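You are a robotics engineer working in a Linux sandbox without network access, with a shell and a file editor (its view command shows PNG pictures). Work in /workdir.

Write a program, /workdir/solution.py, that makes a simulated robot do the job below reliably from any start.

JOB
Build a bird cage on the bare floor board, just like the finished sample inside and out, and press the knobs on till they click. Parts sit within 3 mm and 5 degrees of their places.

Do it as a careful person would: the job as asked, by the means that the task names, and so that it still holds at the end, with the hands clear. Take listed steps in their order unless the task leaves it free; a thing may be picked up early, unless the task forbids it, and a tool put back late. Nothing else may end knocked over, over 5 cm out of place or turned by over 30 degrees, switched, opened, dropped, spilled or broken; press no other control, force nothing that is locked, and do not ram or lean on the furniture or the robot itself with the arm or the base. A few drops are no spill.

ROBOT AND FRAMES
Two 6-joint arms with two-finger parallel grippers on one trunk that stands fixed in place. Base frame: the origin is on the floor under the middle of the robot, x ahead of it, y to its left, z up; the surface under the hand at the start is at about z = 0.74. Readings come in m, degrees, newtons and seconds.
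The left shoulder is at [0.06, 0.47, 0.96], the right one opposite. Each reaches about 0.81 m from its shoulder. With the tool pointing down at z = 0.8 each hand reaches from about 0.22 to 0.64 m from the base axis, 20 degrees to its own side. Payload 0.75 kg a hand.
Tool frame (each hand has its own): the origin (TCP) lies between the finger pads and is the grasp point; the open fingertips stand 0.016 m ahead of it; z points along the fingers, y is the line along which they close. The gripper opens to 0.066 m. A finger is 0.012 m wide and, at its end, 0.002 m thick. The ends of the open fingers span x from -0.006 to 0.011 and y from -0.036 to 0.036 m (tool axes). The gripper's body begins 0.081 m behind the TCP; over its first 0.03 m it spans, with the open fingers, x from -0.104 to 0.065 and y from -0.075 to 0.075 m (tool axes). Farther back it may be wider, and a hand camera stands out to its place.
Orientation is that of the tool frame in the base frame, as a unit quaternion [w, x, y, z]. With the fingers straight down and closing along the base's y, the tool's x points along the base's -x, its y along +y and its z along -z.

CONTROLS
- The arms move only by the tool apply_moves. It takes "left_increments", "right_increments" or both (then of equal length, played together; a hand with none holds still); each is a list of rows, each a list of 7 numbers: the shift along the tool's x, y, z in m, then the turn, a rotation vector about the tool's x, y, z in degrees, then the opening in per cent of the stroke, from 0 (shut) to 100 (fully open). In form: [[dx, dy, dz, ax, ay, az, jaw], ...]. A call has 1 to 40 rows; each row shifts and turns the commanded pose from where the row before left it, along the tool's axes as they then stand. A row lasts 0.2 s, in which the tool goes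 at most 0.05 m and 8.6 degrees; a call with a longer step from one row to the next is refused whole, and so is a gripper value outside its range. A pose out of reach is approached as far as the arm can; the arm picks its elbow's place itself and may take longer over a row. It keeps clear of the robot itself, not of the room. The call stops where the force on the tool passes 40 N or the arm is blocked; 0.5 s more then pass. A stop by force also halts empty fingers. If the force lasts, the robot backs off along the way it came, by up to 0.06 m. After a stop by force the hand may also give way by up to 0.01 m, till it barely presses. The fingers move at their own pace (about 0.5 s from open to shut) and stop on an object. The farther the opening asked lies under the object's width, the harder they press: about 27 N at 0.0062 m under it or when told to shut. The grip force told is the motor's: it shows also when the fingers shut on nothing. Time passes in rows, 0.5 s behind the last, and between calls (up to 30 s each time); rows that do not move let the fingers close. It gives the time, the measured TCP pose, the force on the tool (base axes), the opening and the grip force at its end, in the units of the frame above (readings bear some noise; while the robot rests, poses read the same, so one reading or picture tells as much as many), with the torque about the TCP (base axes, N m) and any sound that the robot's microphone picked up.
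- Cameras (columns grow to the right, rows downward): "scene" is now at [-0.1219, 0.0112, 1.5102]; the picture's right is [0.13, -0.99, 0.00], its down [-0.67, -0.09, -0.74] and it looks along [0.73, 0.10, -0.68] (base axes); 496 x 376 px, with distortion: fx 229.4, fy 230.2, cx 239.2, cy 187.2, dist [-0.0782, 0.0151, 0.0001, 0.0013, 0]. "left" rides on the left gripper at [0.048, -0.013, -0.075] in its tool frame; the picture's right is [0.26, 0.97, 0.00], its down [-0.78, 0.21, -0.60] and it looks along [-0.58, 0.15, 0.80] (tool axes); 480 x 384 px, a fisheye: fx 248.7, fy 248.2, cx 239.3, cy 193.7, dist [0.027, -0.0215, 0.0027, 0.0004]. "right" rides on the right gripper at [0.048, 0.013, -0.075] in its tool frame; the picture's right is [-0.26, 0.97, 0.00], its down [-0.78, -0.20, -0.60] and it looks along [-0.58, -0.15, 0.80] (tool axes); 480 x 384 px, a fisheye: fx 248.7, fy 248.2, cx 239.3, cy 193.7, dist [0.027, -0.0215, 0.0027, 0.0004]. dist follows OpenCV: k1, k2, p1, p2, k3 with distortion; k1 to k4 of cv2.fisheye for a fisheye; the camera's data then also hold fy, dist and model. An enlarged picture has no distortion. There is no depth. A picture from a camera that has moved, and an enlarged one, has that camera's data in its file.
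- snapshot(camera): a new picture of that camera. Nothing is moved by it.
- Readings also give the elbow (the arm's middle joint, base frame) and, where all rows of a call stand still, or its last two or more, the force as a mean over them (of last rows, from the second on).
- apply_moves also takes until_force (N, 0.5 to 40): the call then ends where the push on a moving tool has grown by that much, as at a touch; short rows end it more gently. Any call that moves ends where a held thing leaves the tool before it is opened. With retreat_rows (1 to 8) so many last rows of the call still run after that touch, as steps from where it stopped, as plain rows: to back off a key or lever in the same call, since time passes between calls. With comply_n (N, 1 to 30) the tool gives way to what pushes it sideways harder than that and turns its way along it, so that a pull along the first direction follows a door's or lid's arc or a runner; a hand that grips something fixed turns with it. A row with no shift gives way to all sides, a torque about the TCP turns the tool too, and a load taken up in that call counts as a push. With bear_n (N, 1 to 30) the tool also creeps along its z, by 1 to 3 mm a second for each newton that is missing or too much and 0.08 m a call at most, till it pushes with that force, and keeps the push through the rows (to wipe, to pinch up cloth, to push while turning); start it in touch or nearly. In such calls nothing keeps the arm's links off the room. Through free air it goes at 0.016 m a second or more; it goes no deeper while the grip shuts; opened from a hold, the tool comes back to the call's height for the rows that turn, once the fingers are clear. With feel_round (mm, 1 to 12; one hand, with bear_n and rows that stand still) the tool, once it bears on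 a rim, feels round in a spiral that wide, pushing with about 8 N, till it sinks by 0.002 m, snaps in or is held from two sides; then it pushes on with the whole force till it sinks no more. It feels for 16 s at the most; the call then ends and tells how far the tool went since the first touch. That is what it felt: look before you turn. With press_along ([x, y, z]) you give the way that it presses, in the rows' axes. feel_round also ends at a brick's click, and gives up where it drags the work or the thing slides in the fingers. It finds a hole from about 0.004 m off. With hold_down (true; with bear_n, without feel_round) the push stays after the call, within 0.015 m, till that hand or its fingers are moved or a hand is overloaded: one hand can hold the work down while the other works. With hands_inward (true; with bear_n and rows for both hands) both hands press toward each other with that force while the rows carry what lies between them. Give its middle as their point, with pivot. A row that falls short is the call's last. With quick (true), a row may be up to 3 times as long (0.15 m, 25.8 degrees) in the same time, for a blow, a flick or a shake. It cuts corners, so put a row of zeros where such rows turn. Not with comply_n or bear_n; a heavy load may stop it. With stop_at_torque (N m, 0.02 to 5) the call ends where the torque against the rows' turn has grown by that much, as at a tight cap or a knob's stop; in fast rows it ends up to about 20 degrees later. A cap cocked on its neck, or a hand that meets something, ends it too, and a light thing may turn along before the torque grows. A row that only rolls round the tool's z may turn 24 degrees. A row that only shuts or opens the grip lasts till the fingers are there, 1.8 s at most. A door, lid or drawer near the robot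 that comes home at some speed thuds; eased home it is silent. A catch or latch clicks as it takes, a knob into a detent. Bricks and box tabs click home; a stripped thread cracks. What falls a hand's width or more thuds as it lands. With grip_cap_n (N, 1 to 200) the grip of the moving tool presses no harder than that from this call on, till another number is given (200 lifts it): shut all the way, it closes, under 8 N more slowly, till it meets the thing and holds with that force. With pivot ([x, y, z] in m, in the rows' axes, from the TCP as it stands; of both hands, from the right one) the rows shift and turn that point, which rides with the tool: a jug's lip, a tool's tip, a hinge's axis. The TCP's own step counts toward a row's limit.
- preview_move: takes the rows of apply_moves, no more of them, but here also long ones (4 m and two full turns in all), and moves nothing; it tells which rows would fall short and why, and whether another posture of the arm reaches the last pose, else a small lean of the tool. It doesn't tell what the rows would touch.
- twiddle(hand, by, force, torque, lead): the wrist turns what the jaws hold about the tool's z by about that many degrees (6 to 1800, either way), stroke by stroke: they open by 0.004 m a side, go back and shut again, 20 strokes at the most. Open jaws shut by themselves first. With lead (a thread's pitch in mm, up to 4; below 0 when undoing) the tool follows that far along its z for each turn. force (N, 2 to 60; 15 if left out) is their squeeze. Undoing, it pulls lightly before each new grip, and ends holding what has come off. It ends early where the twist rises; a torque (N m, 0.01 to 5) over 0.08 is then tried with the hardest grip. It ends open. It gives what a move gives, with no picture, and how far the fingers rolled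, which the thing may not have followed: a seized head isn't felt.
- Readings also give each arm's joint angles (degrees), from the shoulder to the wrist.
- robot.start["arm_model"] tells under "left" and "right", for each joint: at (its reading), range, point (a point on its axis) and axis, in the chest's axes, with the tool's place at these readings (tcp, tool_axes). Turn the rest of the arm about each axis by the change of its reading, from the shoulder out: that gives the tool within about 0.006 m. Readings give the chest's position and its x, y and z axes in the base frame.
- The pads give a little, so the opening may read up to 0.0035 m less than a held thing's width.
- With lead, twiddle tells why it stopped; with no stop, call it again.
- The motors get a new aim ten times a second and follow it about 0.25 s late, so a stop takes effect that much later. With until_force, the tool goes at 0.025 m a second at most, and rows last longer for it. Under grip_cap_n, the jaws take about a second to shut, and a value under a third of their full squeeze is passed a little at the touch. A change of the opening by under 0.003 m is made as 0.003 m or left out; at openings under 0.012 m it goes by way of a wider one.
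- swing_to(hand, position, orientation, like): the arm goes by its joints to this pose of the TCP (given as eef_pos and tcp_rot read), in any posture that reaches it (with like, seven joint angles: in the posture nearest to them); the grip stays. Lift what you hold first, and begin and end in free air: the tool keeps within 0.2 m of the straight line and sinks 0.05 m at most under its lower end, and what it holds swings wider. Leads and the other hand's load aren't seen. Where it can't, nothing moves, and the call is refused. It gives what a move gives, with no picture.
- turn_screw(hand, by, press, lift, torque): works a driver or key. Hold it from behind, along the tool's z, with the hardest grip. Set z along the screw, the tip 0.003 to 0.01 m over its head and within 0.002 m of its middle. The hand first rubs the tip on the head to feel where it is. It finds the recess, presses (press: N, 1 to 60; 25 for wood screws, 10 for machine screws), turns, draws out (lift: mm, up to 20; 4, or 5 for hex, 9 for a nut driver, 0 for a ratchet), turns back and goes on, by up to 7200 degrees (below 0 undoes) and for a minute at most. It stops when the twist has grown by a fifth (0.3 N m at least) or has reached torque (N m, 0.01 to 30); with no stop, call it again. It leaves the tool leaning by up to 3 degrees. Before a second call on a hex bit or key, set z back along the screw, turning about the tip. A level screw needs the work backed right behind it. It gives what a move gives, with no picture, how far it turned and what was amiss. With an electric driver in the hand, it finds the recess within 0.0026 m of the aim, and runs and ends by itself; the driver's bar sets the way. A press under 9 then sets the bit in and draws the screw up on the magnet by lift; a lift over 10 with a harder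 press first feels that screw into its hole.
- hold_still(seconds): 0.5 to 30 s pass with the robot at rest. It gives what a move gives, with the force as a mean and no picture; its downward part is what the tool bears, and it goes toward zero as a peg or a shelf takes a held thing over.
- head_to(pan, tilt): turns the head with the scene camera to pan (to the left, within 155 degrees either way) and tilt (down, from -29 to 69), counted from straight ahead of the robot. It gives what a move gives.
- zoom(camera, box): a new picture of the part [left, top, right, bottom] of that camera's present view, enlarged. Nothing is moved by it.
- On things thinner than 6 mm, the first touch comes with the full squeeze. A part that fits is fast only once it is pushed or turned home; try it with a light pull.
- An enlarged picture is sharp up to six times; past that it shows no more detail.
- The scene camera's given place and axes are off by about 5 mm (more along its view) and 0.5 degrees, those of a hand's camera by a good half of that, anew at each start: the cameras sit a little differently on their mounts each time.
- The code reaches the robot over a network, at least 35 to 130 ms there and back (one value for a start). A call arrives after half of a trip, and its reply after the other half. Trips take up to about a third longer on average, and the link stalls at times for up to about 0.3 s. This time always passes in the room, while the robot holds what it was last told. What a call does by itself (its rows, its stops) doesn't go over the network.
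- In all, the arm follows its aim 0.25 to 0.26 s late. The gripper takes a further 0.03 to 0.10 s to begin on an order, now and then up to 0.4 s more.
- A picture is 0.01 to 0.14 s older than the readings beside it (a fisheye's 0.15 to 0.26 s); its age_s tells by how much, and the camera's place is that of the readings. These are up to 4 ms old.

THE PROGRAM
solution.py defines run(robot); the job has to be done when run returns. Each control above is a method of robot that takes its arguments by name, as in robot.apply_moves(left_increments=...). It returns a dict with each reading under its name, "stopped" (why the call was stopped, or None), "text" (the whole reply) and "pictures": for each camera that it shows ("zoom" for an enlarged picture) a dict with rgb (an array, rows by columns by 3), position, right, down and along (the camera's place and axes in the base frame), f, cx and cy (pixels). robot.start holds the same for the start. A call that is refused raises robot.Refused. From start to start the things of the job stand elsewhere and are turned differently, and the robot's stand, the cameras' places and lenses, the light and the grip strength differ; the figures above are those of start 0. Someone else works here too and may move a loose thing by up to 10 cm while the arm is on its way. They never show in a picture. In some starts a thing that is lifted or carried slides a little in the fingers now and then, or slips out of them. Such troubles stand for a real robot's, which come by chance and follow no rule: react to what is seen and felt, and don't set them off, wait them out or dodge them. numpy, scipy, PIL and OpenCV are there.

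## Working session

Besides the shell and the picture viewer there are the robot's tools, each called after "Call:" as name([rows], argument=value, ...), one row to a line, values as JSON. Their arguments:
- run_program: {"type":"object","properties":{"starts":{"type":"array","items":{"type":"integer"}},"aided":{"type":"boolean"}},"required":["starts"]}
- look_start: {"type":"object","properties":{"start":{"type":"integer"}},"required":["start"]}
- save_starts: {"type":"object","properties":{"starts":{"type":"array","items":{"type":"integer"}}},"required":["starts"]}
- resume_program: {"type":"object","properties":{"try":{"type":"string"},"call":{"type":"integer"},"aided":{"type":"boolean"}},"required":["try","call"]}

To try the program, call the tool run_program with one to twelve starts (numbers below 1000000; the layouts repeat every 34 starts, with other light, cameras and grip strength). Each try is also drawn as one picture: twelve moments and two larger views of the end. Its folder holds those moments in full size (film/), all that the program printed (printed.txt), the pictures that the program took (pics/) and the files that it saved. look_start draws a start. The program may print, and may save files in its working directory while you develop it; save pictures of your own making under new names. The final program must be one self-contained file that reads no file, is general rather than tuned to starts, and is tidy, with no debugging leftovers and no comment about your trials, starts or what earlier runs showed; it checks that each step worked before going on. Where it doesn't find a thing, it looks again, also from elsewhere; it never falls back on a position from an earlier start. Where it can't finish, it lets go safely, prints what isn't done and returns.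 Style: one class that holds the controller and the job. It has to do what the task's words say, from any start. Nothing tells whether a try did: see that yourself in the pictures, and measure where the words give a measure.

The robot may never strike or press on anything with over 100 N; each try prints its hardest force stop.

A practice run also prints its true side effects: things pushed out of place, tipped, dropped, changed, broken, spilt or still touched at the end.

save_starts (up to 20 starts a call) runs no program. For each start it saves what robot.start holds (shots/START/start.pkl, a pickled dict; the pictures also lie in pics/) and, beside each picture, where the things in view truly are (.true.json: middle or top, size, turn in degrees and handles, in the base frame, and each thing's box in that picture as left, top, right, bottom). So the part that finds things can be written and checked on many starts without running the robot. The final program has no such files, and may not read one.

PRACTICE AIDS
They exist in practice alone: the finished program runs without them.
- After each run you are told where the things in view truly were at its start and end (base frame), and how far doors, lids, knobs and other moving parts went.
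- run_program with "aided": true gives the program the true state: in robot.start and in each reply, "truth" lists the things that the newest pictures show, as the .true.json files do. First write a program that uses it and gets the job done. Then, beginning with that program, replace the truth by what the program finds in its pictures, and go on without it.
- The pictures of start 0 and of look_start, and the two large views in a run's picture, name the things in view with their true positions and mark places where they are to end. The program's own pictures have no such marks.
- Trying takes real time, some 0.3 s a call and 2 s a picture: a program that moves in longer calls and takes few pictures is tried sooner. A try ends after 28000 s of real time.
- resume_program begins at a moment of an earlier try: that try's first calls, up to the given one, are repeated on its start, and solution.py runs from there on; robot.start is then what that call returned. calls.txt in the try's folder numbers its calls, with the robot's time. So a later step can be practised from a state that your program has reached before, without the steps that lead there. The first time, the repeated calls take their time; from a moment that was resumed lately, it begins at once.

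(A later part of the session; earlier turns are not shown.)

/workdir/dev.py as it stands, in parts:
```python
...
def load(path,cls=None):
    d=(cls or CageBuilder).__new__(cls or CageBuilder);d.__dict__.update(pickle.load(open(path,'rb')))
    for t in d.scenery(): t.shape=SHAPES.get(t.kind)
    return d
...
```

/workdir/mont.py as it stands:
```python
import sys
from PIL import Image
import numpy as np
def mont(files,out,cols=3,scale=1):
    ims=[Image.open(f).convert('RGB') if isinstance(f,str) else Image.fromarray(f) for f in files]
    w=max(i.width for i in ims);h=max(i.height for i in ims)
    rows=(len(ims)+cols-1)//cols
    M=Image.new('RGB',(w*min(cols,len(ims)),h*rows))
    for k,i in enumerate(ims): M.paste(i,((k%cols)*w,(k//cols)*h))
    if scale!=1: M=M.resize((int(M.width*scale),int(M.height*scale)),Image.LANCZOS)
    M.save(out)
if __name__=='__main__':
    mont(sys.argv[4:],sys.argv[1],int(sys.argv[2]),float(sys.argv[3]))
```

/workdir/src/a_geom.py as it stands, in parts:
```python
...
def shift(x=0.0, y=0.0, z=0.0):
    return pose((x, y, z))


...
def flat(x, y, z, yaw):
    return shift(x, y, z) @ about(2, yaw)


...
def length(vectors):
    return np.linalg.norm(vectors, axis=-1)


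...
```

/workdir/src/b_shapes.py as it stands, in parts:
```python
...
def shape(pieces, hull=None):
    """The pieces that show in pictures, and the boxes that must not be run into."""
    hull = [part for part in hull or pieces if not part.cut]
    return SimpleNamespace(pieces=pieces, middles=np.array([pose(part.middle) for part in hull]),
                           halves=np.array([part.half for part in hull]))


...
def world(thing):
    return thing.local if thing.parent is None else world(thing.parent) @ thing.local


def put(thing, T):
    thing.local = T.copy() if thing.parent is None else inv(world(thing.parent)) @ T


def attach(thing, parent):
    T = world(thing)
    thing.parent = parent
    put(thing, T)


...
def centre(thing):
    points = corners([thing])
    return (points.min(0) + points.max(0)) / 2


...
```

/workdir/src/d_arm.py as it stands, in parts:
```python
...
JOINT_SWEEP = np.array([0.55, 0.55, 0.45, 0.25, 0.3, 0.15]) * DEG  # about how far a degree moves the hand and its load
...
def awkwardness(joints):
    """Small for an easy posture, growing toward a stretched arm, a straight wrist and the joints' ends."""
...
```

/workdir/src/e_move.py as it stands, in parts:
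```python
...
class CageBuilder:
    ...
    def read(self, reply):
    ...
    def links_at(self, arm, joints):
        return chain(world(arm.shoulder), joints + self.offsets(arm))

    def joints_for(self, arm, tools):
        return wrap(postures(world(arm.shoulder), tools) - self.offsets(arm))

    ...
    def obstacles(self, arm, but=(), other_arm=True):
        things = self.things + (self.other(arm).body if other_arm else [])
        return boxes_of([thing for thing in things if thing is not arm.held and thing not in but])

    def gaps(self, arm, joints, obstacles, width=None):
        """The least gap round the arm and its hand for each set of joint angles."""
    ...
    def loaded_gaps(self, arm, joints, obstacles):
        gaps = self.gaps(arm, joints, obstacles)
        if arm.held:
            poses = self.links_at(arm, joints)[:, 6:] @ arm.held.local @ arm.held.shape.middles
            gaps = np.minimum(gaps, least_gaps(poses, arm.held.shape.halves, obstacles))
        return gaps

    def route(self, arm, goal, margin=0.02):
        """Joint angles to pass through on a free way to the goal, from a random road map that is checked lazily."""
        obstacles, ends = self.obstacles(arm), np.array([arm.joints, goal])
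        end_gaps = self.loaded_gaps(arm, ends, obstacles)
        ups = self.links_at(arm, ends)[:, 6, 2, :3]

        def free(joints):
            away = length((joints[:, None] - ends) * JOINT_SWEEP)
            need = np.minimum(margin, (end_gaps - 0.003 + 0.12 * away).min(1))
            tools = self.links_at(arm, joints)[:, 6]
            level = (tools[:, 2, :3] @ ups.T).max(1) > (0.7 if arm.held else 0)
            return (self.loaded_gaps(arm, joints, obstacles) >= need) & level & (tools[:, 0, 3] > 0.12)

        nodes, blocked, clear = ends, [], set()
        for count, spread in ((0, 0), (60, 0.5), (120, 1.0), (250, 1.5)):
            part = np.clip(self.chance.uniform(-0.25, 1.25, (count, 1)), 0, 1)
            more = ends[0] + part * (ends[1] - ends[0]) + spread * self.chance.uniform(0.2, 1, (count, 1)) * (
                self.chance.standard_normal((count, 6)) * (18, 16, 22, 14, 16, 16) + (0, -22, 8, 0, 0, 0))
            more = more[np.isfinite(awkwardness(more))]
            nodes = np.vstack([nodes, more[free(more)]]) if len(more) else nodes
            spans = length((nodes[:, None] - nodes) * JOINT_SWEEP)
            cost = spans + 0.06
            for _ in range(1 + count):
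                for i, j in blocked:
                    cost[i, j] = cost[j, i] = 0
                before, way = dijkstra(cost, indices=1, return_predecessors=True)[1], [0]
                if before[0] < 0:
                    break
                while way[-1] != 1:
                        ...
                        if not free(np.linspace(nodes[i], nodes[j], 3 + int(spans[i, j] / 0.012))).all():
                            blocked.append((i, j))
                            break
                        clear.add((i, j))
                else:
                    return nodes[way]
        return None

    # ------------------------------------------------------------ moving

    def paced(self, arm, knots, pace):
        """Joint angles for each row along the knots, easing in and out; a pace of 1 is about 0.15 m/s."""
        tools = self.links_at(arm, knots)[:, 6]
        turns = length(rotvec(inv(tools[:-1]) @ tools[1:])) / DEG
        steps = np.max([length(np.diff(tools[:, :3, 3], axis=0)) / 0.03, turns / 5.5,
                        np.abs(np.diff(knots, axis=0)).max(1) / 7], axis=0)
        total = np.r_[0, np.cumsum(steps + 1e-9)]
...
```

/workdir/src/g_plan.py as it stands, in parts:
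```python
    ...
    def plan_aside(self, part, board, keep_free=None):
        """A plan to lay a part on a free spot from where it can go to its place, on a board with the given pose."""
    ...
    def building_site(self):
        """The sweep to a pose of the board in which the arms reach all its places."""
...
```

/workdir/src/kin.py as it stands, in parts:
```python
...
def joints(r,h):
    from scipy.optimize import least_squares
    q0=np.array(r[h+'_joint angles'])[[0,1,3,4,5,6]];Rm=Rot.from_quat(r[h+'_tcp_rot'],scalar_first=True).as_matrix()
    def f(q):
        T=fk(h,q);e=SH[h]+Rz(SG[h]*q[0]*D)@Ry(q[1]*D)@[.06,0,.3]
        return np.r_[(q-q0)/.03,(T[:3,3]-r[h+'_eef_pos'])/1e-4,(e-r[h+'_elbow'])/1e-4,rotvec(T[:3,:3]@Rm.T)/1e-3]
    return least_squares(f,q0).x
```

```bash
cd /workdir && cat src/h_job.py src/z_dev.py src/run2.py mk.sh dev.py t_feas.py
```

```text
    # ------------------------------------------------------------ taking and putting down

    def confirm(self, thing):
        """Look at a thing that should be about where it is believed to be, and at what it stands with."""
        lead = thing.parent or thing
        group = [thing] + [other for other in self.things if rides_on(other, lead) and other is not thing]
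        loosen(self.belief, lead, (1.5, 1.5, 0), (0, 0, 5 if lead.kind == "knob" else 0.5))
        views = self.views_of(samples(thing), [thing], 0.03)
        if thing.kind == "knob" and self.best_of([thing], knob_turns(world(thing), 45), views, (4, 4, 0), (0, 0, 15)):
            return
        if not self.match(views, group).good:
            raise RuntimeError(f"the {thing.name} isn't where it was")

    def reach(self, plan):
        """Bring the fingers round a thing, after a last look at it."""
        arm, part = plan.arm, plan.part
        self.set_jaws(arm, plan.how.opening, plan.how.squeeze)
        self.travel(arm, plan.take)
        self.confirm(part)
        moved = difference(world(part) @ plan.grip, plan.start @ plan.grip)
        if length(moved[:3]) > 0.012 or length(moved[3:]) > 20 * DEG:
            raise RuntimeError(f"the {part.name} has moved")
        grip = world(part) @ plan.grip
        self.slide(arm, grip @ shift(z=-0.6 * BACK_OFF), grip)
        if not self.settle(arm, grip, [PINCH], 0.0012) and length(difference(world(arm.tool), grip)[:3]) > 0.004:
            raise RuntimeError(f"the fingers don't get round the {part.name}")

    def settle(self, arm, tool, points, tolerance, tries=3):
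        """Correct the arm until points of the tool's frame are where they would be with the tool at this pose."""
        for attempt in range(tries + 1):
            if np.abs(apply(world(arm.tool), points) - apply(tool, points)).max() < tolerance:
                return True
            if attempt < tries:
                self.slide(arm, tool, pace=0.1)
        return False

    def take(self, plan):
        """Grip a part, lift it, and see how it sits in the fingers."""
        arm, part, how = plan.arm, plan.part, plan.how
        self.reach(plan)
        self.set_jaws(arm, 0)
        if not -0.007 < arm.width - how.width < 0.006 or arm.width < 0.001:
            raise RuntimeError(f"the fingers missed the {part.name}")
        attach(part, arm.tool)
        arm.held = part
        if how is HANDLING[part.kind]:
            # The pads square the part up and centre it between them.
            off = difference(pose(-PINCH) @ part.local @ plan.grip @ pose(PINCH), np.eye(4)) * (1, 0, 1, 0, 1, 0)
            part.local = pose(PINCH + off[:3], rot(off[3:])) @ pose(-PINCH) @ inv(plan.grip)
        self.slacken(arm, 3, afresh=True)
        self.slide(arm, shift(z=LIFT) @ world(arm.tool), pace=0.25, touching=True)

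    def slacken(self, arm, scale, afresh=False):
        """Allow for the held part to have slid and turned between the pads."""
        T = world(arm.tool)
        loosen(self.belief, arm.held, scale * np.array((0.5, 0.15, 0.5)), scale * np.array((0.25, 0.8, 0.25)), T, afresh,
               apply(T, PINCH))

    def sight(self, arm, points, others=(), slack=1.0):
        """See the held part anew, together with other things round the points."""
        part = arm.held
        views = self.views_of(points, [part, *others])
        for scale in (slack, 10):
            memory = remember(self.belief)
            self.slacken(arm, scale)
            if self.match(views, [part, *others]).good:
                return
            recall(self.belief, memory)
        raise RuntimeError(f"the {part.name} isn't seen in the fingers")

    @staticmethod
    def tool_for(arm, T):
        """The tool's pose that brings the held part to this one."""
        return T @ inv(arm.held.local)

    def let_go(self, arm, width):
        """Open the fingers a little and back off along them."""
        if arm.held:
            attach(arm.held, None)
            arm.held = None
        self.set_jaws(arm, width)
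        self.slide(arm, world(arm.tool) @ shift(z=-BACK_OFF), touching=True)

    def lay_aside(self, plan):
        arm, part = plan.arm, plan.part
        self.take(plan)
        self.travel(arm, plan.hover)
        goal = plan.goal @ plan.grip
        self.slide(arm, shift(z=0.008) @ goal, shift(z=0.0005) @ goal, pace=0.25, touching=True)
        self.let_go(arm, plan.how.opening)
        T = world(part)
        yaw = heading(T[:, 2] if part.kind == "knob" else T[:, 0])
        put(part, flat(*centre(part)[:2], 0, yaw) @ RESTS[part.kind])
        loosen(self.belief, part, (3, 3, 0), (0, 0, 4), afresh=True)
        self.confirm(part)

    # ------------------------------------------------------------ dragging

    def pull(self, plan):
        """Drag the board or a rack along the plan's path."""
        arm, thing = plan.arm, plan.part
        self.reach(plan)
        self.set_jaws(arm, plan.how.width + 0.008 if thing is self.board else 0)
        grip = inv(world(thing)) @ world(arm.tool)
        self.slide(arm, *(plan.path @ grip), pace=0.35, touching=True)
        T = world(arm.tool) @ inv(grip)
        put(thing, flat(*T[:2, 3], 0, heading(T[:, 0])) @ RESTS[thing.kind])
        self.let_go(arm, plan.how.opening)
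        loosen(self.belief, thing, (4, 4, 0), (0, 0, 3), afresh=True)
        self.confirm(thing)

    def drag(self, thing, sweep, board):
        """Clear the way and drag a thing to the sweep's goal; the board is to be built on at the given pose."""
        for _ in range(10):
            off = difference(sweep.goal, world(thing))
            if length(off[:3]) < 0.008 and length(off[3:]) < 4 * DEG:
                return
            if sweep.in_way:
                way = np.concatenate(sweep.path[:, None] @ thing.shape.middles), np.tile(thing.shape.halves, (len(sweep.path), 1))
                plans = filter(None, [self.plan_aside(part, board, way) for part in sweep.in_way])
                plan = min(plans, key=lambda plan: plan.cost, default=None)
                if plan:
                    self.lay_aside(plan)
                    sweep.in_way.remove(plan.part)
                    continue
            plan = self.plan_pull(thing, sweep.path)
            if not plan:
                break
            self.pull(plan)
            sweep = self.sweep(thing, sweep.goal)
        raise RuntimeError(f"the {thing.name} can't be dragged within reach")

    # ------------------------------------------------------------ fitting the parts

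    def cage(self):
        return [thing for thing in self.things if rides_on(thing, self.board)]

    def watch(self, arm, points, plan):
        """Bring the other hand's camera to where it sees the points from the side, clear of the arm's way."""
        way = np.concatenate([T @ part.shape.middles for part in arm.body[-3:] for T in
                              [shift(z=-plan.how.depth - HOVER) @ world(part) @ shift(z=z) for z in (0, -BACK_OFF)]])
        halves = np.concatenate([part.shape.halves for part in arm.body[-3:] for _ in range(2)])

        def aslant(ways, _):
            return 2 * np.abs(ways[:, 0]) + 4 * np.abs(ways[:, 2] + 0.55)

        self.go_to_see(self.other(arm), points, preference=aslant, but=[arm.held, self.board], keep_off=(way, halves))

    def fit_part(self, plan, place):
        """Take a part and put it in its place on the board."""
        arm, part, depth = plan.arm, plan.part, plan.how.depth
        seated = inv(world(self.board)) @ plan.goal
        early = seated[2, 3] - place.local[2, 3]
        seated[2, 3] -= early
        self.park(self.other(arm))
        self.take(plan)
        self.travel(arm, plan.hover)
        mouth = samples(part, shift(z=depth) @ world(self.board) @ seated)
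        mouth = mouth[mouth[:, 2] < mouth[:, 2].min() + 0.03]
        self.watch(arm, mouth, plan)
        loosen(self.belief, self.board, (0.7, 0.7, 0), (0, 0, 0.3))
        self.sight(arm, np.vstack([mouth, samples(part)]), self.cage())
        if "wall" in part.kind:
            self.thread_wall(arm, seated, early)
        else:
            self.plug(arm, seated, depth, mouth)
        if part.kind == "knob":
            self.press(arm)
        self.let_go(arm, plan.how.width + 0.01)
        self.seat(part, self.board, world(self.board) @ seated)
        self.confirm(part)
        place.part = part

    def plug(self, arm, seated, depth, mouth):
        """Lower the held part into its socket or onto its pegs, from just above and with a look before and after."""
        part = arm.held
        tips = apply(inv(world(arm.tool)), mouth + UP * HOVER)

        def tool_at(height):
            return self.tool_for(arm, shift(z=height) @ world(self.board) @ seated)

        for _ in range(6):
            self.slide(arm, tool_at(depth + 0.004), pace=0.2)
            self.sight(arm, np.vstack([mouth, samples(part)]), self.cage(), 0.3)
            self.settle(arm, tool_at(depth + 0.003), tips, 0.0008)
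            self.slide(arm, tool_at(0), pace=0.12, touching=True)
            loosen(self.belief, self.board, (0.5, 0.5, 0), (0, 0, 0.2))
            self.sight(arm, np.vstack([mouth, samples(part)]), self.cage(), 2)
            off = inv(world(self.board) @ seated) @ world(part)
            print("   plug off", off[:3, 3] / MM, rotvec(off) / DEG, "tool", difference(world(arm.tool), tool_at(0))[:3] / MM)
            if off[2, 3] < depth - 0.006 and length(off[:2, 3]) < 0.003:
                return
        raise RuntimeError(f"the {part.name} doesn't go in")


import pickle, time, io, base64, zlib, sys
np.set_printoptions(precision=2, suppress=True, linewidth=200)
_fit = fit
LOG = []
VERBOSE = [True]
def short(n): return n.replace(' of the ', '/').replace(' rack', 'R').replace('sample', 'S')
def overlay(view, things, targets, scale=1.5):
    im = cv2.resize(view.lens['rgb'], None, fx=scale, fy=scale, interpolation=cv2.INTER_CUBIC)
    m = edge_marks(view, things, targets, most=1500)
    if m:
        find_edges(m, 4); ok = ((m.score > .1) & (np.abs(m.place) < 1.3)).any(1)
        for p, o in zip(m.uv, ok):
            c = (p + .5) * scale - .5
            cv2.circle(im, (int(c[0] * 16), int(c[1] * 16)), 12, (0, 255, 255) if o else (255, 0, 255), -1, cv2.LINE_AA, 4)
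    return im
class Dev(CageBuilder):
    n = 0; calls = 0
    def call(self, control, **a):
        r = super().call(control, **a); self.calls += 1
        if r.get('stopped'): print('  STOP', self.calls, control, r['stopped'])
        return r
    def note(self, tag, views, targets, text):
        self.n += 1
        print(f'  [{self.n}@{self.calls}] {tag}', '+'.join(v.camera.name for v in views), text)
        ims = [overlay(v, self.scenery(), targets) for v in views]; H = max(i.shape[0] for i in ims)
        cv2.imwrite(f'v{self.n:03d}.jpg', np.hstack([np.pad(i, ((0, H - i.shape[0]), (0, 0), (0, 0))) for i in ims])[..., ::-1], [1, 88])
    def match(self, views, targets, *a, **k):
        before = world(targets[0]).copy(); t = time.process_time()
        r = super().match(views, targets, *a, **k)
        d = difference(world(targets[0]), before)
        self.note('match', views, targets, ('ok ' if r.good else 'BAD ') + ' '.join(f'{short(x.name)}:{r.match[x.name]:.2f}/{r.count[x.name]}' for x in targets[:3]) + f' all {r.overall:.2f} strain {r.strain:.1f} moved {d[:3]/MM} {d[3:]/DEG} {time.process_time()-t:.1f}s')
        return r
    def best_of(self, group, poses, views, *a, **k):
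        t = time.process_time(); r = super().best_of(group, poses, views, *a, **k)
        self.note('best_of', views, group, f'{short(group[0].name)} n={len(poses)} worth {r:.2f} at {centre(group[0])/MM} {time.process_time()-t:.1f}s')
        return r
    def report(self):
        for a in self.arms: print(a.name, 'offsets', self.offsets(a), 'mount', difference(a.camera.local, a.bracket)[:3] / MM, 'lag', a.lag[:, 2])
    def dump(self, name):
        r, self.robot = self.robot, None
        pickle.dump(self.__dict__, open(name, 'wb')); self.robot = r
def run(robot):
    d = Dev(robot)
    try:
        d.survey(); d.dump('s1.pkl'); d.report()
        sw = d.building_site(); print('site', sw.goal[:3,3], heading(sw.goal[:,0]), [p.name for p in sw.in_way], 'call', d.calls)
        d.drag(d.board, sw, sw.goal); d.dump('s2.pkl'); print('dragged', d.calls)
    except RuntimeError as e:
        print('FAILED', e); d.dump('fail.pkl')
#!/bin/bash
# mk.sh runfile : dev build
cd /workdir; cat src/[a-h]_*.py src/z_dev.py "$@" > solution.py && python3 -m py_compile solution.py
import pickle,sys,time,glob,json
exec(''.join(open(f).read() for f in sorted(glob.glob('/workdir/src/[a-h]_*.py'))+['/workdir/src/z_dev.py']))
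from lay import layout
from mont import mont
_src=open('/workdir/dev_old.py').read()
exec(_src[_src.index('def cam_T'):_src.index('def draw(')]);exec(_src[_src.index('def pics('):])
class Refused(Exception): pass
def offline(s,cls=None):
    return (cls or CageBuilder)(SimpleNamespace(start=pickle.load(open(f'/workdir/shots/{s}/start.pkl','rb')),Refused=Refused))
def load(path,cls=None):
    d=(cls or CageBuilder).__new__(cls or CageBuilder);d.__dict__.update(pickle.load(open(path,'rb')))
    for t in d.scenery(): t.shape=SHAPES.get(t.kind)
    return d
def draw_boxes(im,view,things,scale,col=(255,255,0)):
    for T,h in zip(*boxes_of(things)):
        C=np.array(list(itertools.product(*zip(-h,h))))
        for i in range(8):
            for j in(1,2,4):
                if not i&j:
                    X=apply(T,np.linspace(C[i],C[i|j],8));k=in_picture(view,X,-200)
                    if k.all(): cv2.polylines(im,[(((pixels(view,X)+.5)*scale-.5)*16).astype(np.int32)],False,col,1,cv2.LINE_AA,4)
    return im
from dev import *
import dev,multiprocessing as mp
LIFT={'post':.03,'perch':.03,'cup':.03,'roof':.03,'knob':.03,'short wall':.035,'long wall':.035,'door wall':.035}
def setup(s):
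    d=offline(s);T=truth_things(s);d.things+=list(T.values())
    g=d.new_group('board','sample',DESIGN);put(g[0],flat(.82,world(T['board'])[1,3]+.03,.76,-102));d.things+=g
    return d,T
def goals(B,k,early=(0,)):
    kind,place,yaw,sym=DESIGN[k]
    return np.array([shift(z=e)@B@flat(*np.multiply(place,MM),yaw+a) for e in early for a in range(0,360,sym)])
def ik_cost(d,T,Bs):
    "[boards, design] direct cost without collisions"
    out=np.zeros((len(Bs),15));picks={}
    for n,t in T.items():
        if t.kind in HANDLING:
            for a in d.arms:
                (c,),(j,)=d.stances(a,t.kind,world(t)[None],LIFT[t.kind]);ok=np.isfinite(c)
                near=[x for x in d.things if x is not t and not (x.kind==t.kind or (x.kind=='post' and t.kind=='perch') or ('wall' in (x.kind or '') and x.kind!='wall rack') )]
                c[ok]+=d.tightness(a,j[ok],HANDLING[t.kind].opening,boxes_of(near));picks[n,a.name]=c+HANDLING[t.kind].costs
    from scipy.optimize import linear_sum_assignment as lsa
    for kind in HANDLING:
        ks=[k for k in range(15) if DESIGN[k][0]==kind];ns=[n for n,t in T.items() if t.kind==kind];C=np.full((len(Bs),len(ns),len(ks)),20.)
        for a in d.arms:
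            use=np.isfinite(np.min([picks[n,a.name] for n in ns],0))
            if not use.any(): continue
            for j,k in enumerate(ks):
                G=np.array([goals(B,k)[::2 if kind=='knob' else 3 if kind=='cup' else 1] for B in Bs])
                c=d.stances(a,kind,G.reshape(-1,4,4),HANDLING[kind].hover,HANDLING[kind].tools[use])[0].reshape(len(Bs),G.shape[1],-1).min(1)
                for i,n in enumerate(ns): C[:,i,j]=np.minimum(C[:,i,j],(c+picks[n,a.name][use]).min(1))
        for b in range(len(Bs)):
            r,c=lsa(C[b]);out[b,np.array(ks)[c]]=C[b][r,c]
    return out,picks
def study(s):
    d,T=setup(s)
    P=np.array([(x,y,yaw) for x in (.375,.40,.425) for y in np.arange(-.06,.151,.035) for yaw in range(-180,180,15)])
    Bs=np.array([flat(x,y,.76,yaw) for x,y,yaw in P])
    big=[t for t in d.things if t.kind not in('knob','cup') and t.name not in('board','platform')]
    g=least_gaps(Bs[:,None]@SHAPES['board'].middles,SHAPES['board'].halves,boxes_of(big),table=False)
    front=np.min([(Bs@[x*MM,y*MM,0,1])[:,0] for x,y in SOCKETS],0)
    ok=(g>.02)&(front>.305);P,Bs=P[ok],Bs[ok]
    C,picks=ik_cost(d,T,Bs);tot=np.minimum(C,10).sum(1);b=tot.argmin()
    nop=[n for n,t in T.items() if t.kind in HANDLING and min(picks[n,a].min() for a in('left','right'))>8]
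    W=world(T['wall3']);nop=[n for n in nop if n!='wall3' or 0]+(['wall3 d=%.3f'%abs((W[:3,3]-(.06,.47,0))@W[:3,1])] if 'wall3' in nop else [])
    return f'{s:2d} n={len(P):3d} {P[b]} '+' '.join('%4.1f'%c+('|' if k in(1,5,9,10) else '') for k,c in enumerate(C[b]))+' '+' '.join(nop)
if __name__=='__main__':
    print({k:len(h.tools) for k,h in HANDLING.items()})
    with mp.Pool(2) as p:
        for l in p.imap(study,range(34)): print(l,flush=True)
```

View /workdir/start0/pics/000_scene.png

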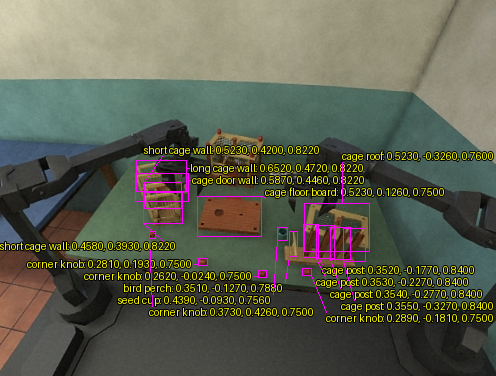

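View /workdir/runs/013_start1/film.png

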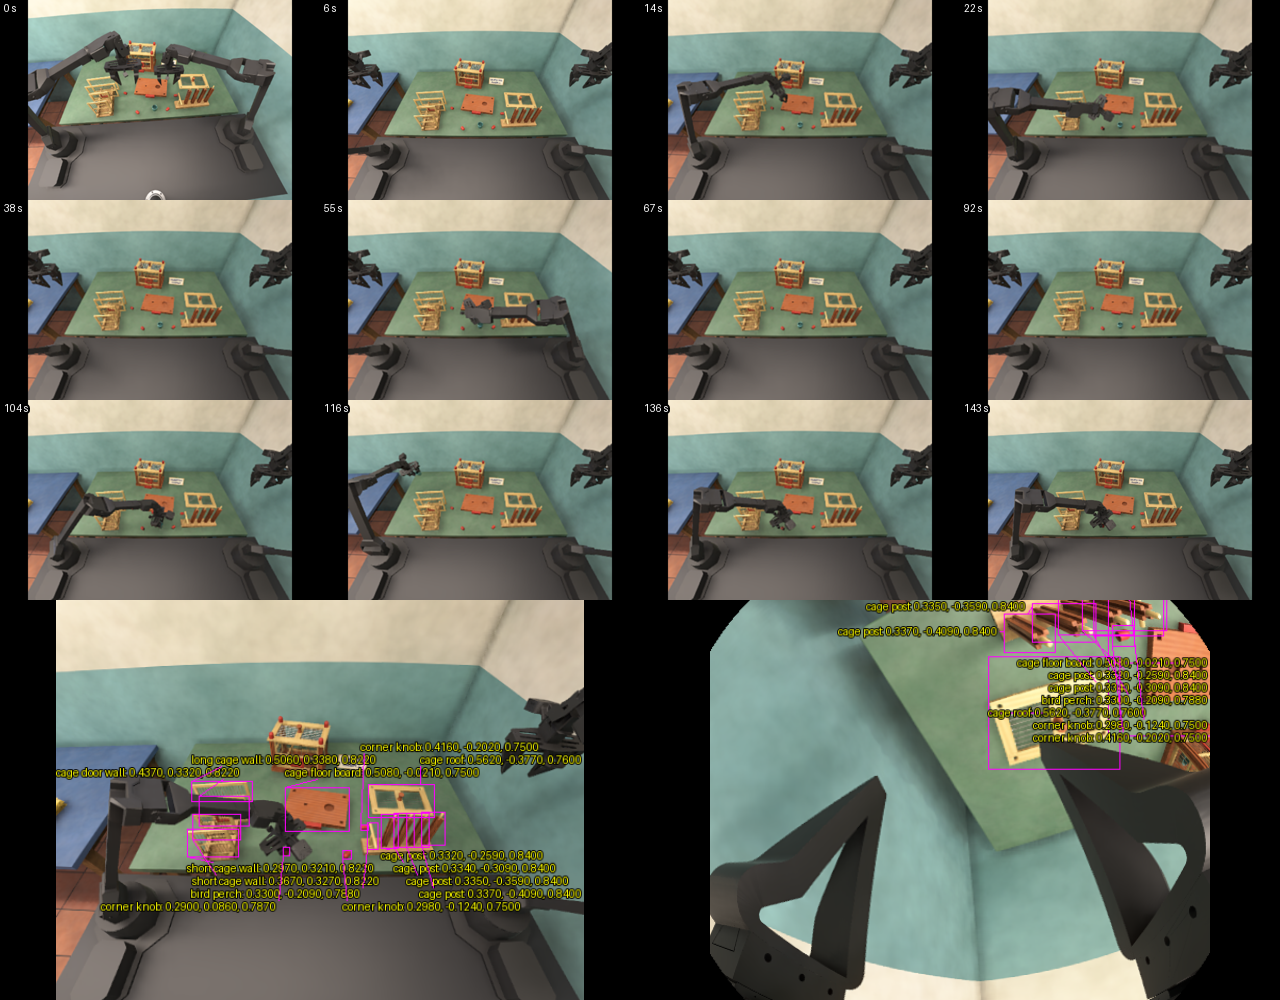

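```bash
cd /workdir && cat runs/013_start1/printed.txt | cut -c1-220; cat dev_old.py | head -60; cat lay.py; tail -20 runs/013_start1/calls.txt | cut -c1-200
```

```text
  [1@0] match left ok left finger 1:0.93/95 left finger -1:0.96/94 all 0.92 strain 0.7 moved [0. 0. 0.] [0. 0. 0.] 0.0s
  [2@1] match right ok right finger 1:0.96/102 right finger -1:0.97/97 all 0.95 strain 0.7 moved [0. 0. 0.] [0. 0. 0.] 0.0s
  [3@5] best_of scene board n=4 worth 0.89 at [506.62 -22.7  750.  ] 0.1s
  [4@5] best_of scene S n=4 worth 0.61 at [796.1   48.14 750.  ] 0.4s
  [5@5] best_of scene postR n=4 worth 0.70 at [ 325.2  -306.75  750.  ] 0.2s
  [6@5] best_of scene wallR n=4 worth 0.77 at [391.73 327.23 755.  ] 0.3s
  [7@5] best_of scene roof n=4 worth 0.92 at [ 552.2  -377.37  760.5 ] 0.1s
  [8@6] match scene ok board:0.89/306 all 0.87 strain 0.7 moved [ 3.58 -0.43  0.  ] [0.   0.   0.09] 0.1s
  [9@7] match scene ok S:0.77/162 perch 1/S:0.78/60 cup 2/S:0.08/49 all 0.78 strain 1.0 moved [6.4  0.63 0.  ] [0.   0.   0.09] 0.2s
  [10@8] match scene ok postR:0.97/245 perch 1/postR:0.93/117 post 2/postR:0.84/149 all 0.92 strain 2.3 moved [-0.56 -2.55  0.  ] [0.   0.   0.61] 0.1s
  [11@9] match scene ok wallR:0.81/253 short wall 1/wallR:0.92/497 short wall 2/wallR:0.91/457 all 0.89 strain 0.7 moved [1.79 2.77 0.  ] [ 0.    0.   -0.42] 0.2s
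  [12@10] match scene ok roof:0.91/358 all 0.90 strain 0.1 moved [-0.1  -0.79  0.  ] [-0.    0.   -0.03] 0.1s
  [13@12] match left ok board:0.89/442 S:0.79/50 perch 1/S:0.00/0 all 0.81 strain 2.7 moved [ 1.84 -3.02  0.  ] [ 0.   0.  -0.1] 0.4s
  [14@14] match left ok board:0.86/366 S:0.71/130 perch 1/S:0.00/0 all 0.76 strain 1.7 moved [0.95 0.12 0.  ] [ 0.   -0.   -0.19] 0.3s
  [15@16] match left ok board:0.90/428 S:0.82/76 perch 1/S:0.00/0 all 0.77 strain 3.1 moved [ 0.24 -0.56  0.  ] [-0.   -0.   -0.02] 0.3s
  [16@19] match left ok board:0.89/444 S:0.73/107 perch 1/S:0.63/24 all 0.82 strain 2.9 moved [-0.28  0.31  0.  ] [ 0.   -0.    0.01] 0.2s
  [17@22] match right ok board:0.74/455 S:0.82/111 perch 1/S:0.65/17 all 0.63 strain 1.8 moved [1.55 1.67 0.  ] [0.   0.   0.09] 0.4s
  [18@24] match right ok board:0.89/408 S:0.68/121 perch 1/S:0.57/27 all 0.70 strain 2.6 moved [ 0.77  0.06 -0.  ] [-0.    0.    0.08] 0.4s
  [19@26] match right ok board:0.89/433 S:0.75/123 perch 1/S:0.57/27 all 0.69 strain 2.6 moved [ 0.37  0.18 -0.  ] [-0.   -0.    0.04] 0.4s
  [20@28] match right ok board:0.74/203 S:0.40/2 perch 1/S:0.00/0 all 0.70 strain 2.9 moved [1.   0.39 0.  ] [ 0.   -0.    0.09] 0.2s
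  [21@33] best_of scene cup n=4 worth 0.77 at [309.41 -33.62 756.  ] 0.1s
  [22@33] best_of scene knob 1 n=32 worth 0.68 at [465.09 187.56 750.5 ] 0.7s
  [23@33] best_of scene knob 2 n=32 worth 0.63 at [284.87  83.78 750.5 ] 0.8s
  [24@33] best_of scene knob 3 n=32 worth 0.68 at [ 292.84 -126.87  750.5 ] 0.7s
  [25@33] best_of scene knob 4 n=32 worth 0.66 at [ 414.24 -203.54  750.5 ] 0.8s
left offsets [ 0.78  0.02 -0.3  -3.47 -0.55  0.59] mount [-1.43 -1.18 -0.49] lag [0.97 0.89 0.97 0.84 0.85 1.01]
right offsets [-0.23  0.31  0.11 -0.   -1.28  1.08] mount [2.16 0.51 1.15] lag [0.93 0.99 0.96 0.89 0.75 0.63]
site [0.36 0.05 0.76] 75.0 ['cup', 'knob 2'] call 33
  [26@37] match scene+left ok cup:0.73/436 all 0.72 strain 0.9 moved [-1.   -0.61  0.  ] [ 0.    0.   -1.63] 0.1s
  [27@48] match scene+left ok cup:0.72/390 all 0.70 strain 1.3 moved [-0.34  0.14  0.  ] [0.   0.   0.09] 0.1s
  [28@52] best_of scene+left knob 2 n=8 worth 0.94 at [286.65  86.77 750.5 ] 0.5s
FAILED the left arm finds no free way
import pickle,sys,time,glob,json
for f in ['a_geom','b_shapes','c_vision']: exec(open(f'/workdir/src_old/{f}.py').read())
from lay import layout
from mont import mont
np.set_printoptions(precision=2,suppress=True,linewidth=200)
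def cam_T(p): return pose(p['position'],Rotation.from_matrix(np.array([p['right'],p['down'],p['along']],float).T).as_matrix())
def tcp(r,h): return pose(r[h+'_eef_pos'],Rotation.from_quat(r[h+'_tcp_rot'],scalar_first=True).as_matrix())
def truth_things(s):
    L=layout(s);T={}
    def F(t,dz): return flat(t['centre'][0],t['centre'][1],dz,t['yaw'])
    T['board']=frame('board',F(L['cage floor board'][0],.76)@shift(0,.009),kind='board')
    P=L['cage post'];c=np.mean([t['centre'] for t in P+L['bird perch']],0);yaw=heading(np.array(P[3]['centre'])-L['bird perch'][0]['centre'])
    R=T['post rack']=frame('post rack',flat(c[0],c[1],.76,yaw),kind='post rack')
    T['perch']=frame('perch',shift(-.1),R,'perch')
    for i in range(4): T[f'post{i}']=frame(f'post{i}',shift(-.05+.05*i),R,'post')
    W=L['short cage wall']+L['cage door wall']+L['long cage wall'];c=np.mean([t['centre'] for t in W],0);yaw=heading(np.array(W[3]['centre'])-W[0]['centre'])-90
    R=T['wall rack']=frame('wall rack',flat(c[0],c[1],.748,yaw),kind='wall rack')
    for i,k in enumerate(['short wall','short wall','door wall','long wall']): T[f'wall{i}']=frame(f'wall{i}',shift(0,-.105+.07*i),R,k)
    T['roof']=frame('roof',F(L['cage roof'][0],.74+ROOF_THICKNESS*MM),kind='roof')
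    T['cup']=frame('cup',F(L['seed cup'][0],.74),kind='cup')
    for i,t in enumerate(L['corner knob']): T[f'knob{i}']=frame(f'knob{i}',F(t,.7505)@about(1,90)@shift(0,0,-.0135),kind='knob')
    return T
def mkview(p,cam):
    v=SimpleNamespace(lens=p,camera=cam,rgb=p['rgb'].astype(np.float32))
    if not hasattr(cam,'tint'):
        t=colour_cast(v);cam.tint=np.zeros(2) if t is None else t
    return v
def draw(view,things,targets,scale=2,reach=4):
    im=cv2.resize(view.lens['rgb'],None,fx=scale,fy=scale,interpolation=cv2.INTER_CUBIC)
    m=edge_marks(view,things,targets,reach,most=3000)
    if m:
        ok=((m.score>.12)&(np.abs(m.place)<1.3)).any(1)
        for p,o,h in zip(m.uv,ok,m.hidden):
            c=(p+.5)*scale-.5
            cv2.circle(im,(int(c[0]*16),int(c[1]*16)),18,(0,255,255) if o else (90,90,255) if h else (255,0,255),-1,cv2.LINE_AA,4)
    return im
def pics(run):
    "[(camera, picture, readings)]"
    out=[]
    for name,k,r,P,last,t in pickle.load(open(f'/workdir/runs/{run}/log.pkl','rb')):
        if P: out.append((k['camera'],list(P.values())[0],last))
    return out
def ortho(view,T,xr,yr,res,grid=5):
    "picture of the plane z=0 of T; xr,yr in mm; res px/mm"
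    xs=np.arange(xr[0],xr[1],1/res);ys=np.arange(yr[1],yr[0],-1/res);X,Y=np.meshgrid(xs,ys)
    uv=pixels(view,apply(T,np.c_[X.ravel(),Y.ravel(),0*X.ravel()]*MM)).reshape(*X.shape,2).astype(np.float32)
    im=cv2.remap(view.lens['rgb'],uv,None,cv2.INTER_CUBIC);ov=im.copy()
    for x in range(int(np.ceil(xr[0]/grid))*grid,int(xr[1]),grid):
        u=int(round((x-xr[0])*res));cv2.line(ov,(u,0),(u,im.shape[0]),(0,255,255),1);cv2.putText(im,str(x),(u+1,10),0,.35,(255,255,255))
    for y in range(int(np.ceil(yr[0]/grid))*grid,int(yr[1]),grid):
        u=int(round((yr[1]-y)*res));cv2.line(ov,(0,u),(im.shape[1],u),(0,255,255),1);cv2.putText(im,str(y),(0,u-1),0,.35,(255,255,255))
    return cv2.addWeighted(im,.75,ov,.25,0)
def edges1d(view,T,a,b,w=1.0,th=3):
    "positions (mm) of the edges along a->b in plane T"
    a=np.array(a,float);b=np.array(b,float);n=int(np.linalg.norm(b-a)/.05);t=np.linspace(0,1,n)[:,None];d=unit(b-a);m=np.array([-d[1],d[0]])
    pr=0
    for k in np.linspace(-w,w,9):
        p=a+(b-a)*t+k*m;uv=pixels(view,apply(T,np.c_[p,0*t]*MM))
        pr=pr+cv2.remap(view.rgb,uv[None].astype(np.float32),None,cv2.INTER_CUBIC)[0]/9
    px=np.linalg.norm(uv[-1]-uv[0])/n
import json,pickle,numpy as np
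def layout(s):
    T={}
    for c in ['scene','left','right']:
        for t in json.load(open(f'/workdir/shots/{s%34}/pics/000_{c}.true.json'))['things']:
            T[(t['name'],tuple(t['centre']))]=t
    by={}
    for (n,c),t in T.items(): by.setdefault(n,[]).append(t)
    return by
37 97.8 s zoom
38 99.8 s apply_moves
39 100.8 s apply_moves
40 103.6 s apply_moves
41 105.6 s apply_moves
42 116.1 s apply_moves
43 119.2 s apply_moves
44 121.2 s apply_moves
45 122.6 s apply_moves
46 124.4 s apply_moves
47 124.5 s zoom
48 124.7 s zoom
49 126.5 s apply_moves
50 135.7 s apply_moves
51 135.8 s zoom
52 135.9 s zoom
53 138.2 s apply_moves
54 139.5 s apply_moves
55 140.9 s apply_moves
56 142.9 s apply_moves
```

```bash
cd /workdir && cat > t_r.py <<'E'
from dev import *
d=load('runs/013_start1/fail.pkl')
a=d.arms[0];print(a.joints,a.held.name,a.adrift)
print('gap',d.loaded_gaps(a,a.joints[None],d.obstacles(a)),d.gaps(a,a.joints[None],d.obstacles(a)))
d=load('runs/013_start1/s1.pkl');d.chance=np.random.default_rng(0)
sw=d.building_site()
way = np.concatenate(sw.path[:, None] @ d.board.shape.middles), np.tile(d.board.shape.halves, (len(sw.path), 1))
for p in sw.in_way:
    t=time.time();pl=d.plan_aside(p,sw.goal,way);print(p.name,pl.arm.name,pl.cost,pl.take,pl.hover,pl.goal[:3,3],time.time()-t)
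E
python3 t_r.py
```

```text
[-60.53  33.03  94.81   3.53  52.64  78.57] knob 2 False
gap [0.04] [0.04]
cup left 0.08189258568594864 [-65.99  40.95  77.3    8.62  48.17 -17.63] [ 6.72 33.41 93.15 -3.99 40.12 23.6 ] [0.56 0.53 0.74] 0.9497420787811279
knob 2 left 1.390920441663565 [-60.89  32.28  94.28   3.72  54.29  78.77] [  6.64  15.65 126.96   3.63  38.04 -37.93] [0.36 0.51 0.75] 0.4402275085449219
```

```bash
cd /workdir && cat > t_r.py <<'E'
from dev import *
d=load('runs/013_start1/fail.pkl')
a=d.arms[0]
for goal in ([6.64,15.65,126.96,3.63,38.04,-37.93],):
    goal=np.array(goal)
    print(d.loaded_gaps(a,goal[None],d.obstacles(a)))
    for i in range(4):
        t=time.time();w=d.route(a,goal);print(None if w is None else len(w),time.time()-t)
print([ (t.name,centre(t)) for t in d.things if t.parent is None])
E
python3 t_r.py
```

```text
[0.02]
None 5.015549182891846
None 5.0095415115356445
None 5.006936311721802
None 5.311111927032471
[('platform', array([-0.05,  0.  ,  0.42])), ('board', array([ 0.51, -0.02,  0.75])), ('sample', array([0.81, 0.05, 0.75])), ('post rack', array([ 0.33, -0.31,  0.75])), ('wall rack', array([0.4 , 0.33, 0.76])), ('roof', array([ 0.56, -0.38,  0.76])), ('cup', array([0.55, 0.52, 0.76])), ('knob 1', array([0.47, 0.19, 0.75])), ('knob 3', array([ 0.29, -0.13,  0.75])), ('knob 4', array([ 0.41, -0.2 ,  0.75]))]
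```

```bash
cd /workdir && python3 - <<'E'
import re
p='src/e_move.py';s=open(p).read()
old=s[s.index("        nodes, blocked, clear = ends, [], set()"):s.index("            spans = length((nodes[:, None] - nodes) * JOINT_SWEEP)")]
new='''        exits = [self.exits(arm, joints) for joints in ends]
        nodes, blocked, clear = ends, [], set()
        for count, spread in ((0, 0), (40, 0.3), (100, 0.7), (160, 1.4)):
            first, last = [side[self.chance.integers(len(side), size=count)] for side in exits]
            more = first + np.clip(self.chance.uniform(-0.3, 1.3, (count, 1)), 0, 1) * (last - first)
            more += spread * self.chance.uniform(0, 1, (count, 1)) * (
                self.chance.standard_normal((count, 6)) * (18, 16, 22, 14, 16, 16) + (0, -16, 6, 0, 0, 0))
            more = np.vstack([more, *exits]) if count and len(nodes) == 2 else more
            more = more[np.isfinite(awkwardness(more))]
            nodes = np.vstack([nodes, more[free(more)]]) if len(more) else nodes
'''
s=s.replace(old,new)
s=s.replace('''    def route(self, arm, goal''','''    def exits(self, arm, joints):
        """Joint angles that lead up and out of a posture."""
        T = self.links_at(arm, joints)[6]
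        tools = [shift(z=up) @ T @ shift(z=-back) for up in (0.03, 0.07, 0.12, 0.18, 0.25) for back in (0, 0.06)]
        lifted = self.joints_for(arm, np.array(tools))[:, int(joints[4] < 0)]
        raised = joints - np.outer((8, 16, 24, 34), (0, 1, -0.5, 0, 0, 0))
        return np.vstack([lifted[np.isfinite(awkwardness(lifted))], raised])

    def route(self, arm, goal''')
open(p,'w').write(s)
E
python3 t_r.py
```

```text
[0.02]
None 3.9651167392730713
None 3.6589388847351074
None 4.0570008754730225
None 3.9970760345458984
[('platform', array([-0.05,  0.  ,  0.42])), ('board', array([ 0.51, -0.02,  0.75])), ('sample', array([0.81, 0.05, 0.75])), ('post rack', array([ 0.33, -0.31,  0.75])), ('wall rack', array([0.4 , 0.33, 0.76])), ('roof', array([ 0.56, -0.38,  0.76])), ('cup', array([0.55, 0.52, 0.76])), ('knob 1', array([0.47, 0.19, 0.75])), ('knob 3', array([ 0.29, -0.13,  0.75])), ('knob 4', array([ 0.41, -0.2 ,  0.75]))]
```

```bash
cd /workdir && cat > t_r.py <<'E'
from dev import *
d=load('runs/013_start1/fail.pkl')
a=d.arms[0]
goal=np.array([6.64,15.65,126.96,3.63,38.04,-37.93])
for j in (a.joints,goal):
    e=d.exits(a,j);print(np.c_[e,1000*d.loaded_gaps(a,e,d.obstacles(a)),awkwardness(e),d.links_at(a,e)[:,6,2,:3]])
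    print(d.links_at(a,j)[6])
print(a.held.local)
E
python3 t_r.py
```

```text
[[-60.54  29.75  93.84   3.53  56.89  78.56  40.     0.07  -0.     0.01  -1.  ]
 [-60.55  24.2   90.31   3.53  65.97  78.57  40.     0.07  -0.     0.01  -1.  ]
 [-60.56  25.93  91.66   3.53  62.89  78.55  40.     0.07  -0.     0.01  -1.  ]
 [-60.56  21.45  86.55   3.52  72.48  78.56  40.     0.07  -0.     0.01  -1.  ]
 [-60.58  22.14  87.47   3.52  70.87  78.54  40.     0.07  -0.     0.01  -1.  ]
 [-60.58  19.16  80.27   3.52  81.05  78.55  40.     0.07  -0.     0.01  -1.  ]
 [-60.6   19.25  80.14   3.52  81.09  78.53  40.     0.07  -0.     0.01  -1.  ]
 [-60.61  18.38  69.95   3.52  92.15  78.53  40.     0.07  -0.     0.01  -1.  ]
 [-60.63  18.59  67.72   3.52  94.17  78.51  40.     0.07  -0.     0.01  -1.  ]
 [-60.64  21.24  51.97   3.52 107.27  78.52  40.     0.1   -0.     0.01  -1.  ]
 [-60.53  25.03  98.81   3.53  52.64  78.57  40.     0.07  -0.02   0.08  -1.  ]
 [-60.53  17.03 102.81   3.53  52.64  78.57  40.     0.07  -0.03   0.14  -0.99]
 [-60.53   9.03 106.81   3.53  52.64  78.57  40.     0.07  -0.04   0.21  -0.98]
 [-60.53  -0.97 111.81   3.53  52.64  78.57  40.     0.07  -0.06   0.29  -0.95]]
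[[ 0.75  0.66  0.    0.29]
 [ 0.66 -0.75 -0.01  0.08]
 [-0.    0.01 -1.    0.8 ]
 [ 0.    0.    0.    1.  ]]
[[  6.61  10.92 125.95   3.61  43.78 -37.93  17.8    0.02   0.    -0.    -1.  ]
 [  6.6    2.95 122.13   3.59  55.57 -37.91  40.     0.02   0.    -0.    -1.  ]
 [  6.58   5.36 123.67   3.59  51.61 -37.94  40.     0.02   0.    -0.    -1.  ]
 [  6.56  -1.14 118.34   3.58  63.45 -37.93  40.     0.02   0.    -0.    -1.  ]
 [  6.54  -0.23 119.4    3.58  61.48 -37.96  40.     0.02   0.    -0.    -1.  ]
 [  6.52  -4.81 112.27   3.57  73.18 -37.95  40.     0.02   0.    -0.    -1.  ]
 [  6.49  -4.82 112.29   3.57  73.18 -37.98  40.     0.02   0.    -0.    -1.  ]
 [  6.47  -7.1  103.08   3.57  84.67 -37.98  40.     0.02   0.    -0.    -1.  ]
 [  6.43  -7.28 101.35   3.57  86.58 -38.02  40.     0.02   0.    -0.    -1.  ]
 [  6.41  -6.93  89.5    3.57  98.09 -38.02  40.     0.02   0.    -0.    -1.  ]
 [  6.64   7.65 130.96   3.63  38.04 -37.93  26.55   0.02  -0.05  -0.04  -1.  ]
 [  6.64  -0.35 134.96   3.63  38.04 -37.93  40.     0.02  -0.11  -0.09  -0.99]
 [  6.64  -8.35 138.96   3.63  38.04 -37.93  40.     0.02  -0.16  -0.13  -0.98]
 [  6.64 -18.35 143.96   3.63  38.04 -37.93  40.     0.02  -0.23  -0.18  -0.96]]
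[[-0.71 -0.7  -0.    0.38]
 [-0.7   0.71 -0.    0.52]
 [ 0.   -0.   -1.    0.79]
 [ 0.    0.    0.    1.  ]]
[[ 0.    0.   -1.    0.02]
 [ 0.    1.    0.   -0.  ]
 [ 1.   -0.    0.    0.01]
 [ 0.    0.    0.    1.  ]]
```

```bash
cd /workdir && python3 - <<'E'
p='src/e_move.py';s=open(p).read()
s=s.replace("need = np.minimum(margin, (end_gaps - 0.003 + 0.12 * away).min(1))","need = np.minimum(margin, (np.minimum(end_gaps - 0.003, end_gaps / 2) + 0.08 * np.maximum(away - 0.03, 0)).min(1))")
open(p,'w').write(s)
E
cat > t_r.py <<'E'
from dev import *
d=load('runs/013_start1/fail.pkl');a=d.arms[0]
for k in range(8):
    e=load('runs/013_start1/fail.pkl');e.chance=np.random.default_rng(k)
    kn=e.arms[0].held;attach(kn,None);e.arms[0].held=None;put(kn,shift(z=-.035)@world(kn))
    pl=e.plan_aside(kn,flat(.36,.05,.76,75));t=time.time()
    w=d.route(a,pl.hover) if pl.arm.name=='left' else 'r'
    print(pl.hover,pl.goal[:3,3],d.loaded_gaps(a,pl.hover[None],d.obstacles(a)),None if w is None else len(w),time.time()-t)
E
python3 t_r.py
```

```text
[  2.8   12.1  132.83   3.95  35.68 -55.74] [0.34 0.48 0.75] [0.02] None 3.9599568843841553
[ 11.23  10.01 136.31   3.94  34.25  10.23] [0.31 0.53 0.75] [0.03] None 3.812199831008911
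[  8.26  25.31 109.09   3.84  46.17 -82.16] [0.45 0.52 0.75] [0.03] None 4.076413154602051
[ 13.02  12.64 131.82   3.92  36.1   63.33] [0.34 0.56 0.75] [0.03] None 3.955923557281494
[  8.97   8.85 138.25   3.96  33.48 -20.44] [0.31 0.51 0.75] [0.03] 4 1.884399175643921
[  5.06  14.71 128.29   3.92  37.59  32.33] [0.36 0.51 0.75] [0.01] None 3.689429521560669
[  8.19  11.62 133.6    3.94  35.36 -60.21] [0.34 0.51 0.75] [0.03] None 4.2828779220581055
[ 11.67  17.78 122.8    3.88  39.98  43.42] [0.37 0.56 0.75] [0.03] None 3.907989501953125
```

```bash
cd /workdir && python3 - <<'E'
p='src/e_move.py';s=open(p).read()
old=s[s.index("        exits = [self.exits(arm, joints) for joints in ends]"):s.index("    # ------------------------------------------------------------ moving")]
new='''        exits = [self.exits(arm, joints) for joints in ends]
        nodes, blocked, clear = ends, {}, set()
        for count, spread in ((0, 0), (40, 0.3), (80, 0.7), (120, 1.4)):
            first, last = [side[self.chance.integers(len(side), size=count)] for side in exits]
            more = first + np.clip(self.chance.uniform(-0.3, 1.3, (count, 1)), 0, 1) * (last - first)
            more += spread * self.chance.uniform(0, 1, (count, 1)) * (
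                self.chance.standard_normal((count, 6)) * (18, 16, 22, 14, 16, 16) + (0, -16, 6, 0, 0, 0))
            more = np.vstack([more, *exits]) if count and len(nodes) == 2 else more
            more = more[np.isfinite(awkwardness(more))]
            nodes = np.vstack([nodes, more[free(more)]]) if len(more) else nodes
            spans = length((nodes[:, None] - nodes) * JOINT_SWEEP)
            cost = spans + 0.06 + sum(nearness(nodes * JOINT_SWEEP, spot * JOINT_SWEEP) for spot in blocked.values())
            for _ in range(1 + count // 2):
                for i, j in blocked:
                    cost[i, j] = cost[j, i] = 0
                before, way = dijkstra(cost, indices=1, return_predecessors=True)[1], [0]
                if before[0] < 0:
                    break
                while way[-1] != 1:
                    way.append(before[way[-1]])
                for i, j in zip(way, way[1:]):
                    if (i, j) not in clear:
                        steps = np.linspace(nodes[i], nodes[j], 3 + int(spans[i, j] / 0.012))
                        hits = steps[~free(steps)]
                        if len(hits):
                            blocked[i, j] = hits[len(hits) // 2]
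                            cost += nearness(nodes * JOINT_SWEEP, blocked[i, j] * JOINT_SWEEP)
                            break
                        clear.add((i, j))
                else:
                    return nodes[way]
        return None

'''
s=s.replace(old,new)
open(p,'w').write(s)
p='src/d_arm.py';s=open(p).read()
s=s.rstrip('\n')+'''


def nearness(nodes, spot):
    """A cost for the straight way between each two nodes that grows as it passes near a blocked spot."""
    products = (nodes - spot) @ (nodes - spot).T
    squares = np.diag(products)[:, None]
    spans, ahead = squares + squares.T - 2 * products + 1e-9, squares - products
    part = np.clip(ahead / spans, 0, 1)
    return 0.1 * np.exp(-(squares - 2 * part * ahead + part * part * spans) / 0.08 ** 2)


'''
open(p,'w').write(s)
E
python3 t_r.py
```

```text
[  2.8   12.1  132.83   3.95  35.68 -55.74] [0.34 0.48 0.75] [0.02] 4 0.2925262451171875
[ 11.23  10.01 136.31   3.94  34.25  10.23] [0.31 0.53 0.75] [0.03] 4 0.2738487720489502
[  8.26  25.31 109.09   3.84  46.17 -82.16] [0.45 0.52 0.75] [0.03] 4 0.1871321201324463
[ 13.02  12.64 131.82   3.92  36.1   63.33] [0.34 0.56 0.75] [0.03] 4 0.2505326271057129
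[  8.97   8.85 138.25   3.96  33.48 -20.44] [0.31 0.51 0.75] [0.03] 4 0.21544122695922852
[  5.06  14.71 128.29   3.92  37.59  32.33] [0.36 0.51 0.75] [0.01] 4 0.23470711708068848
[  8.19  11.62 133.6    3.94  35.36 -60.21] [0.34 0.51 0.75] [0.03] 4 0.21433234214782715
[ 11.67  17.78 122.8    3.88  39.98  43.42] [0.37 0.56 0.75] [0.03] 4 0.24333977699279785
```

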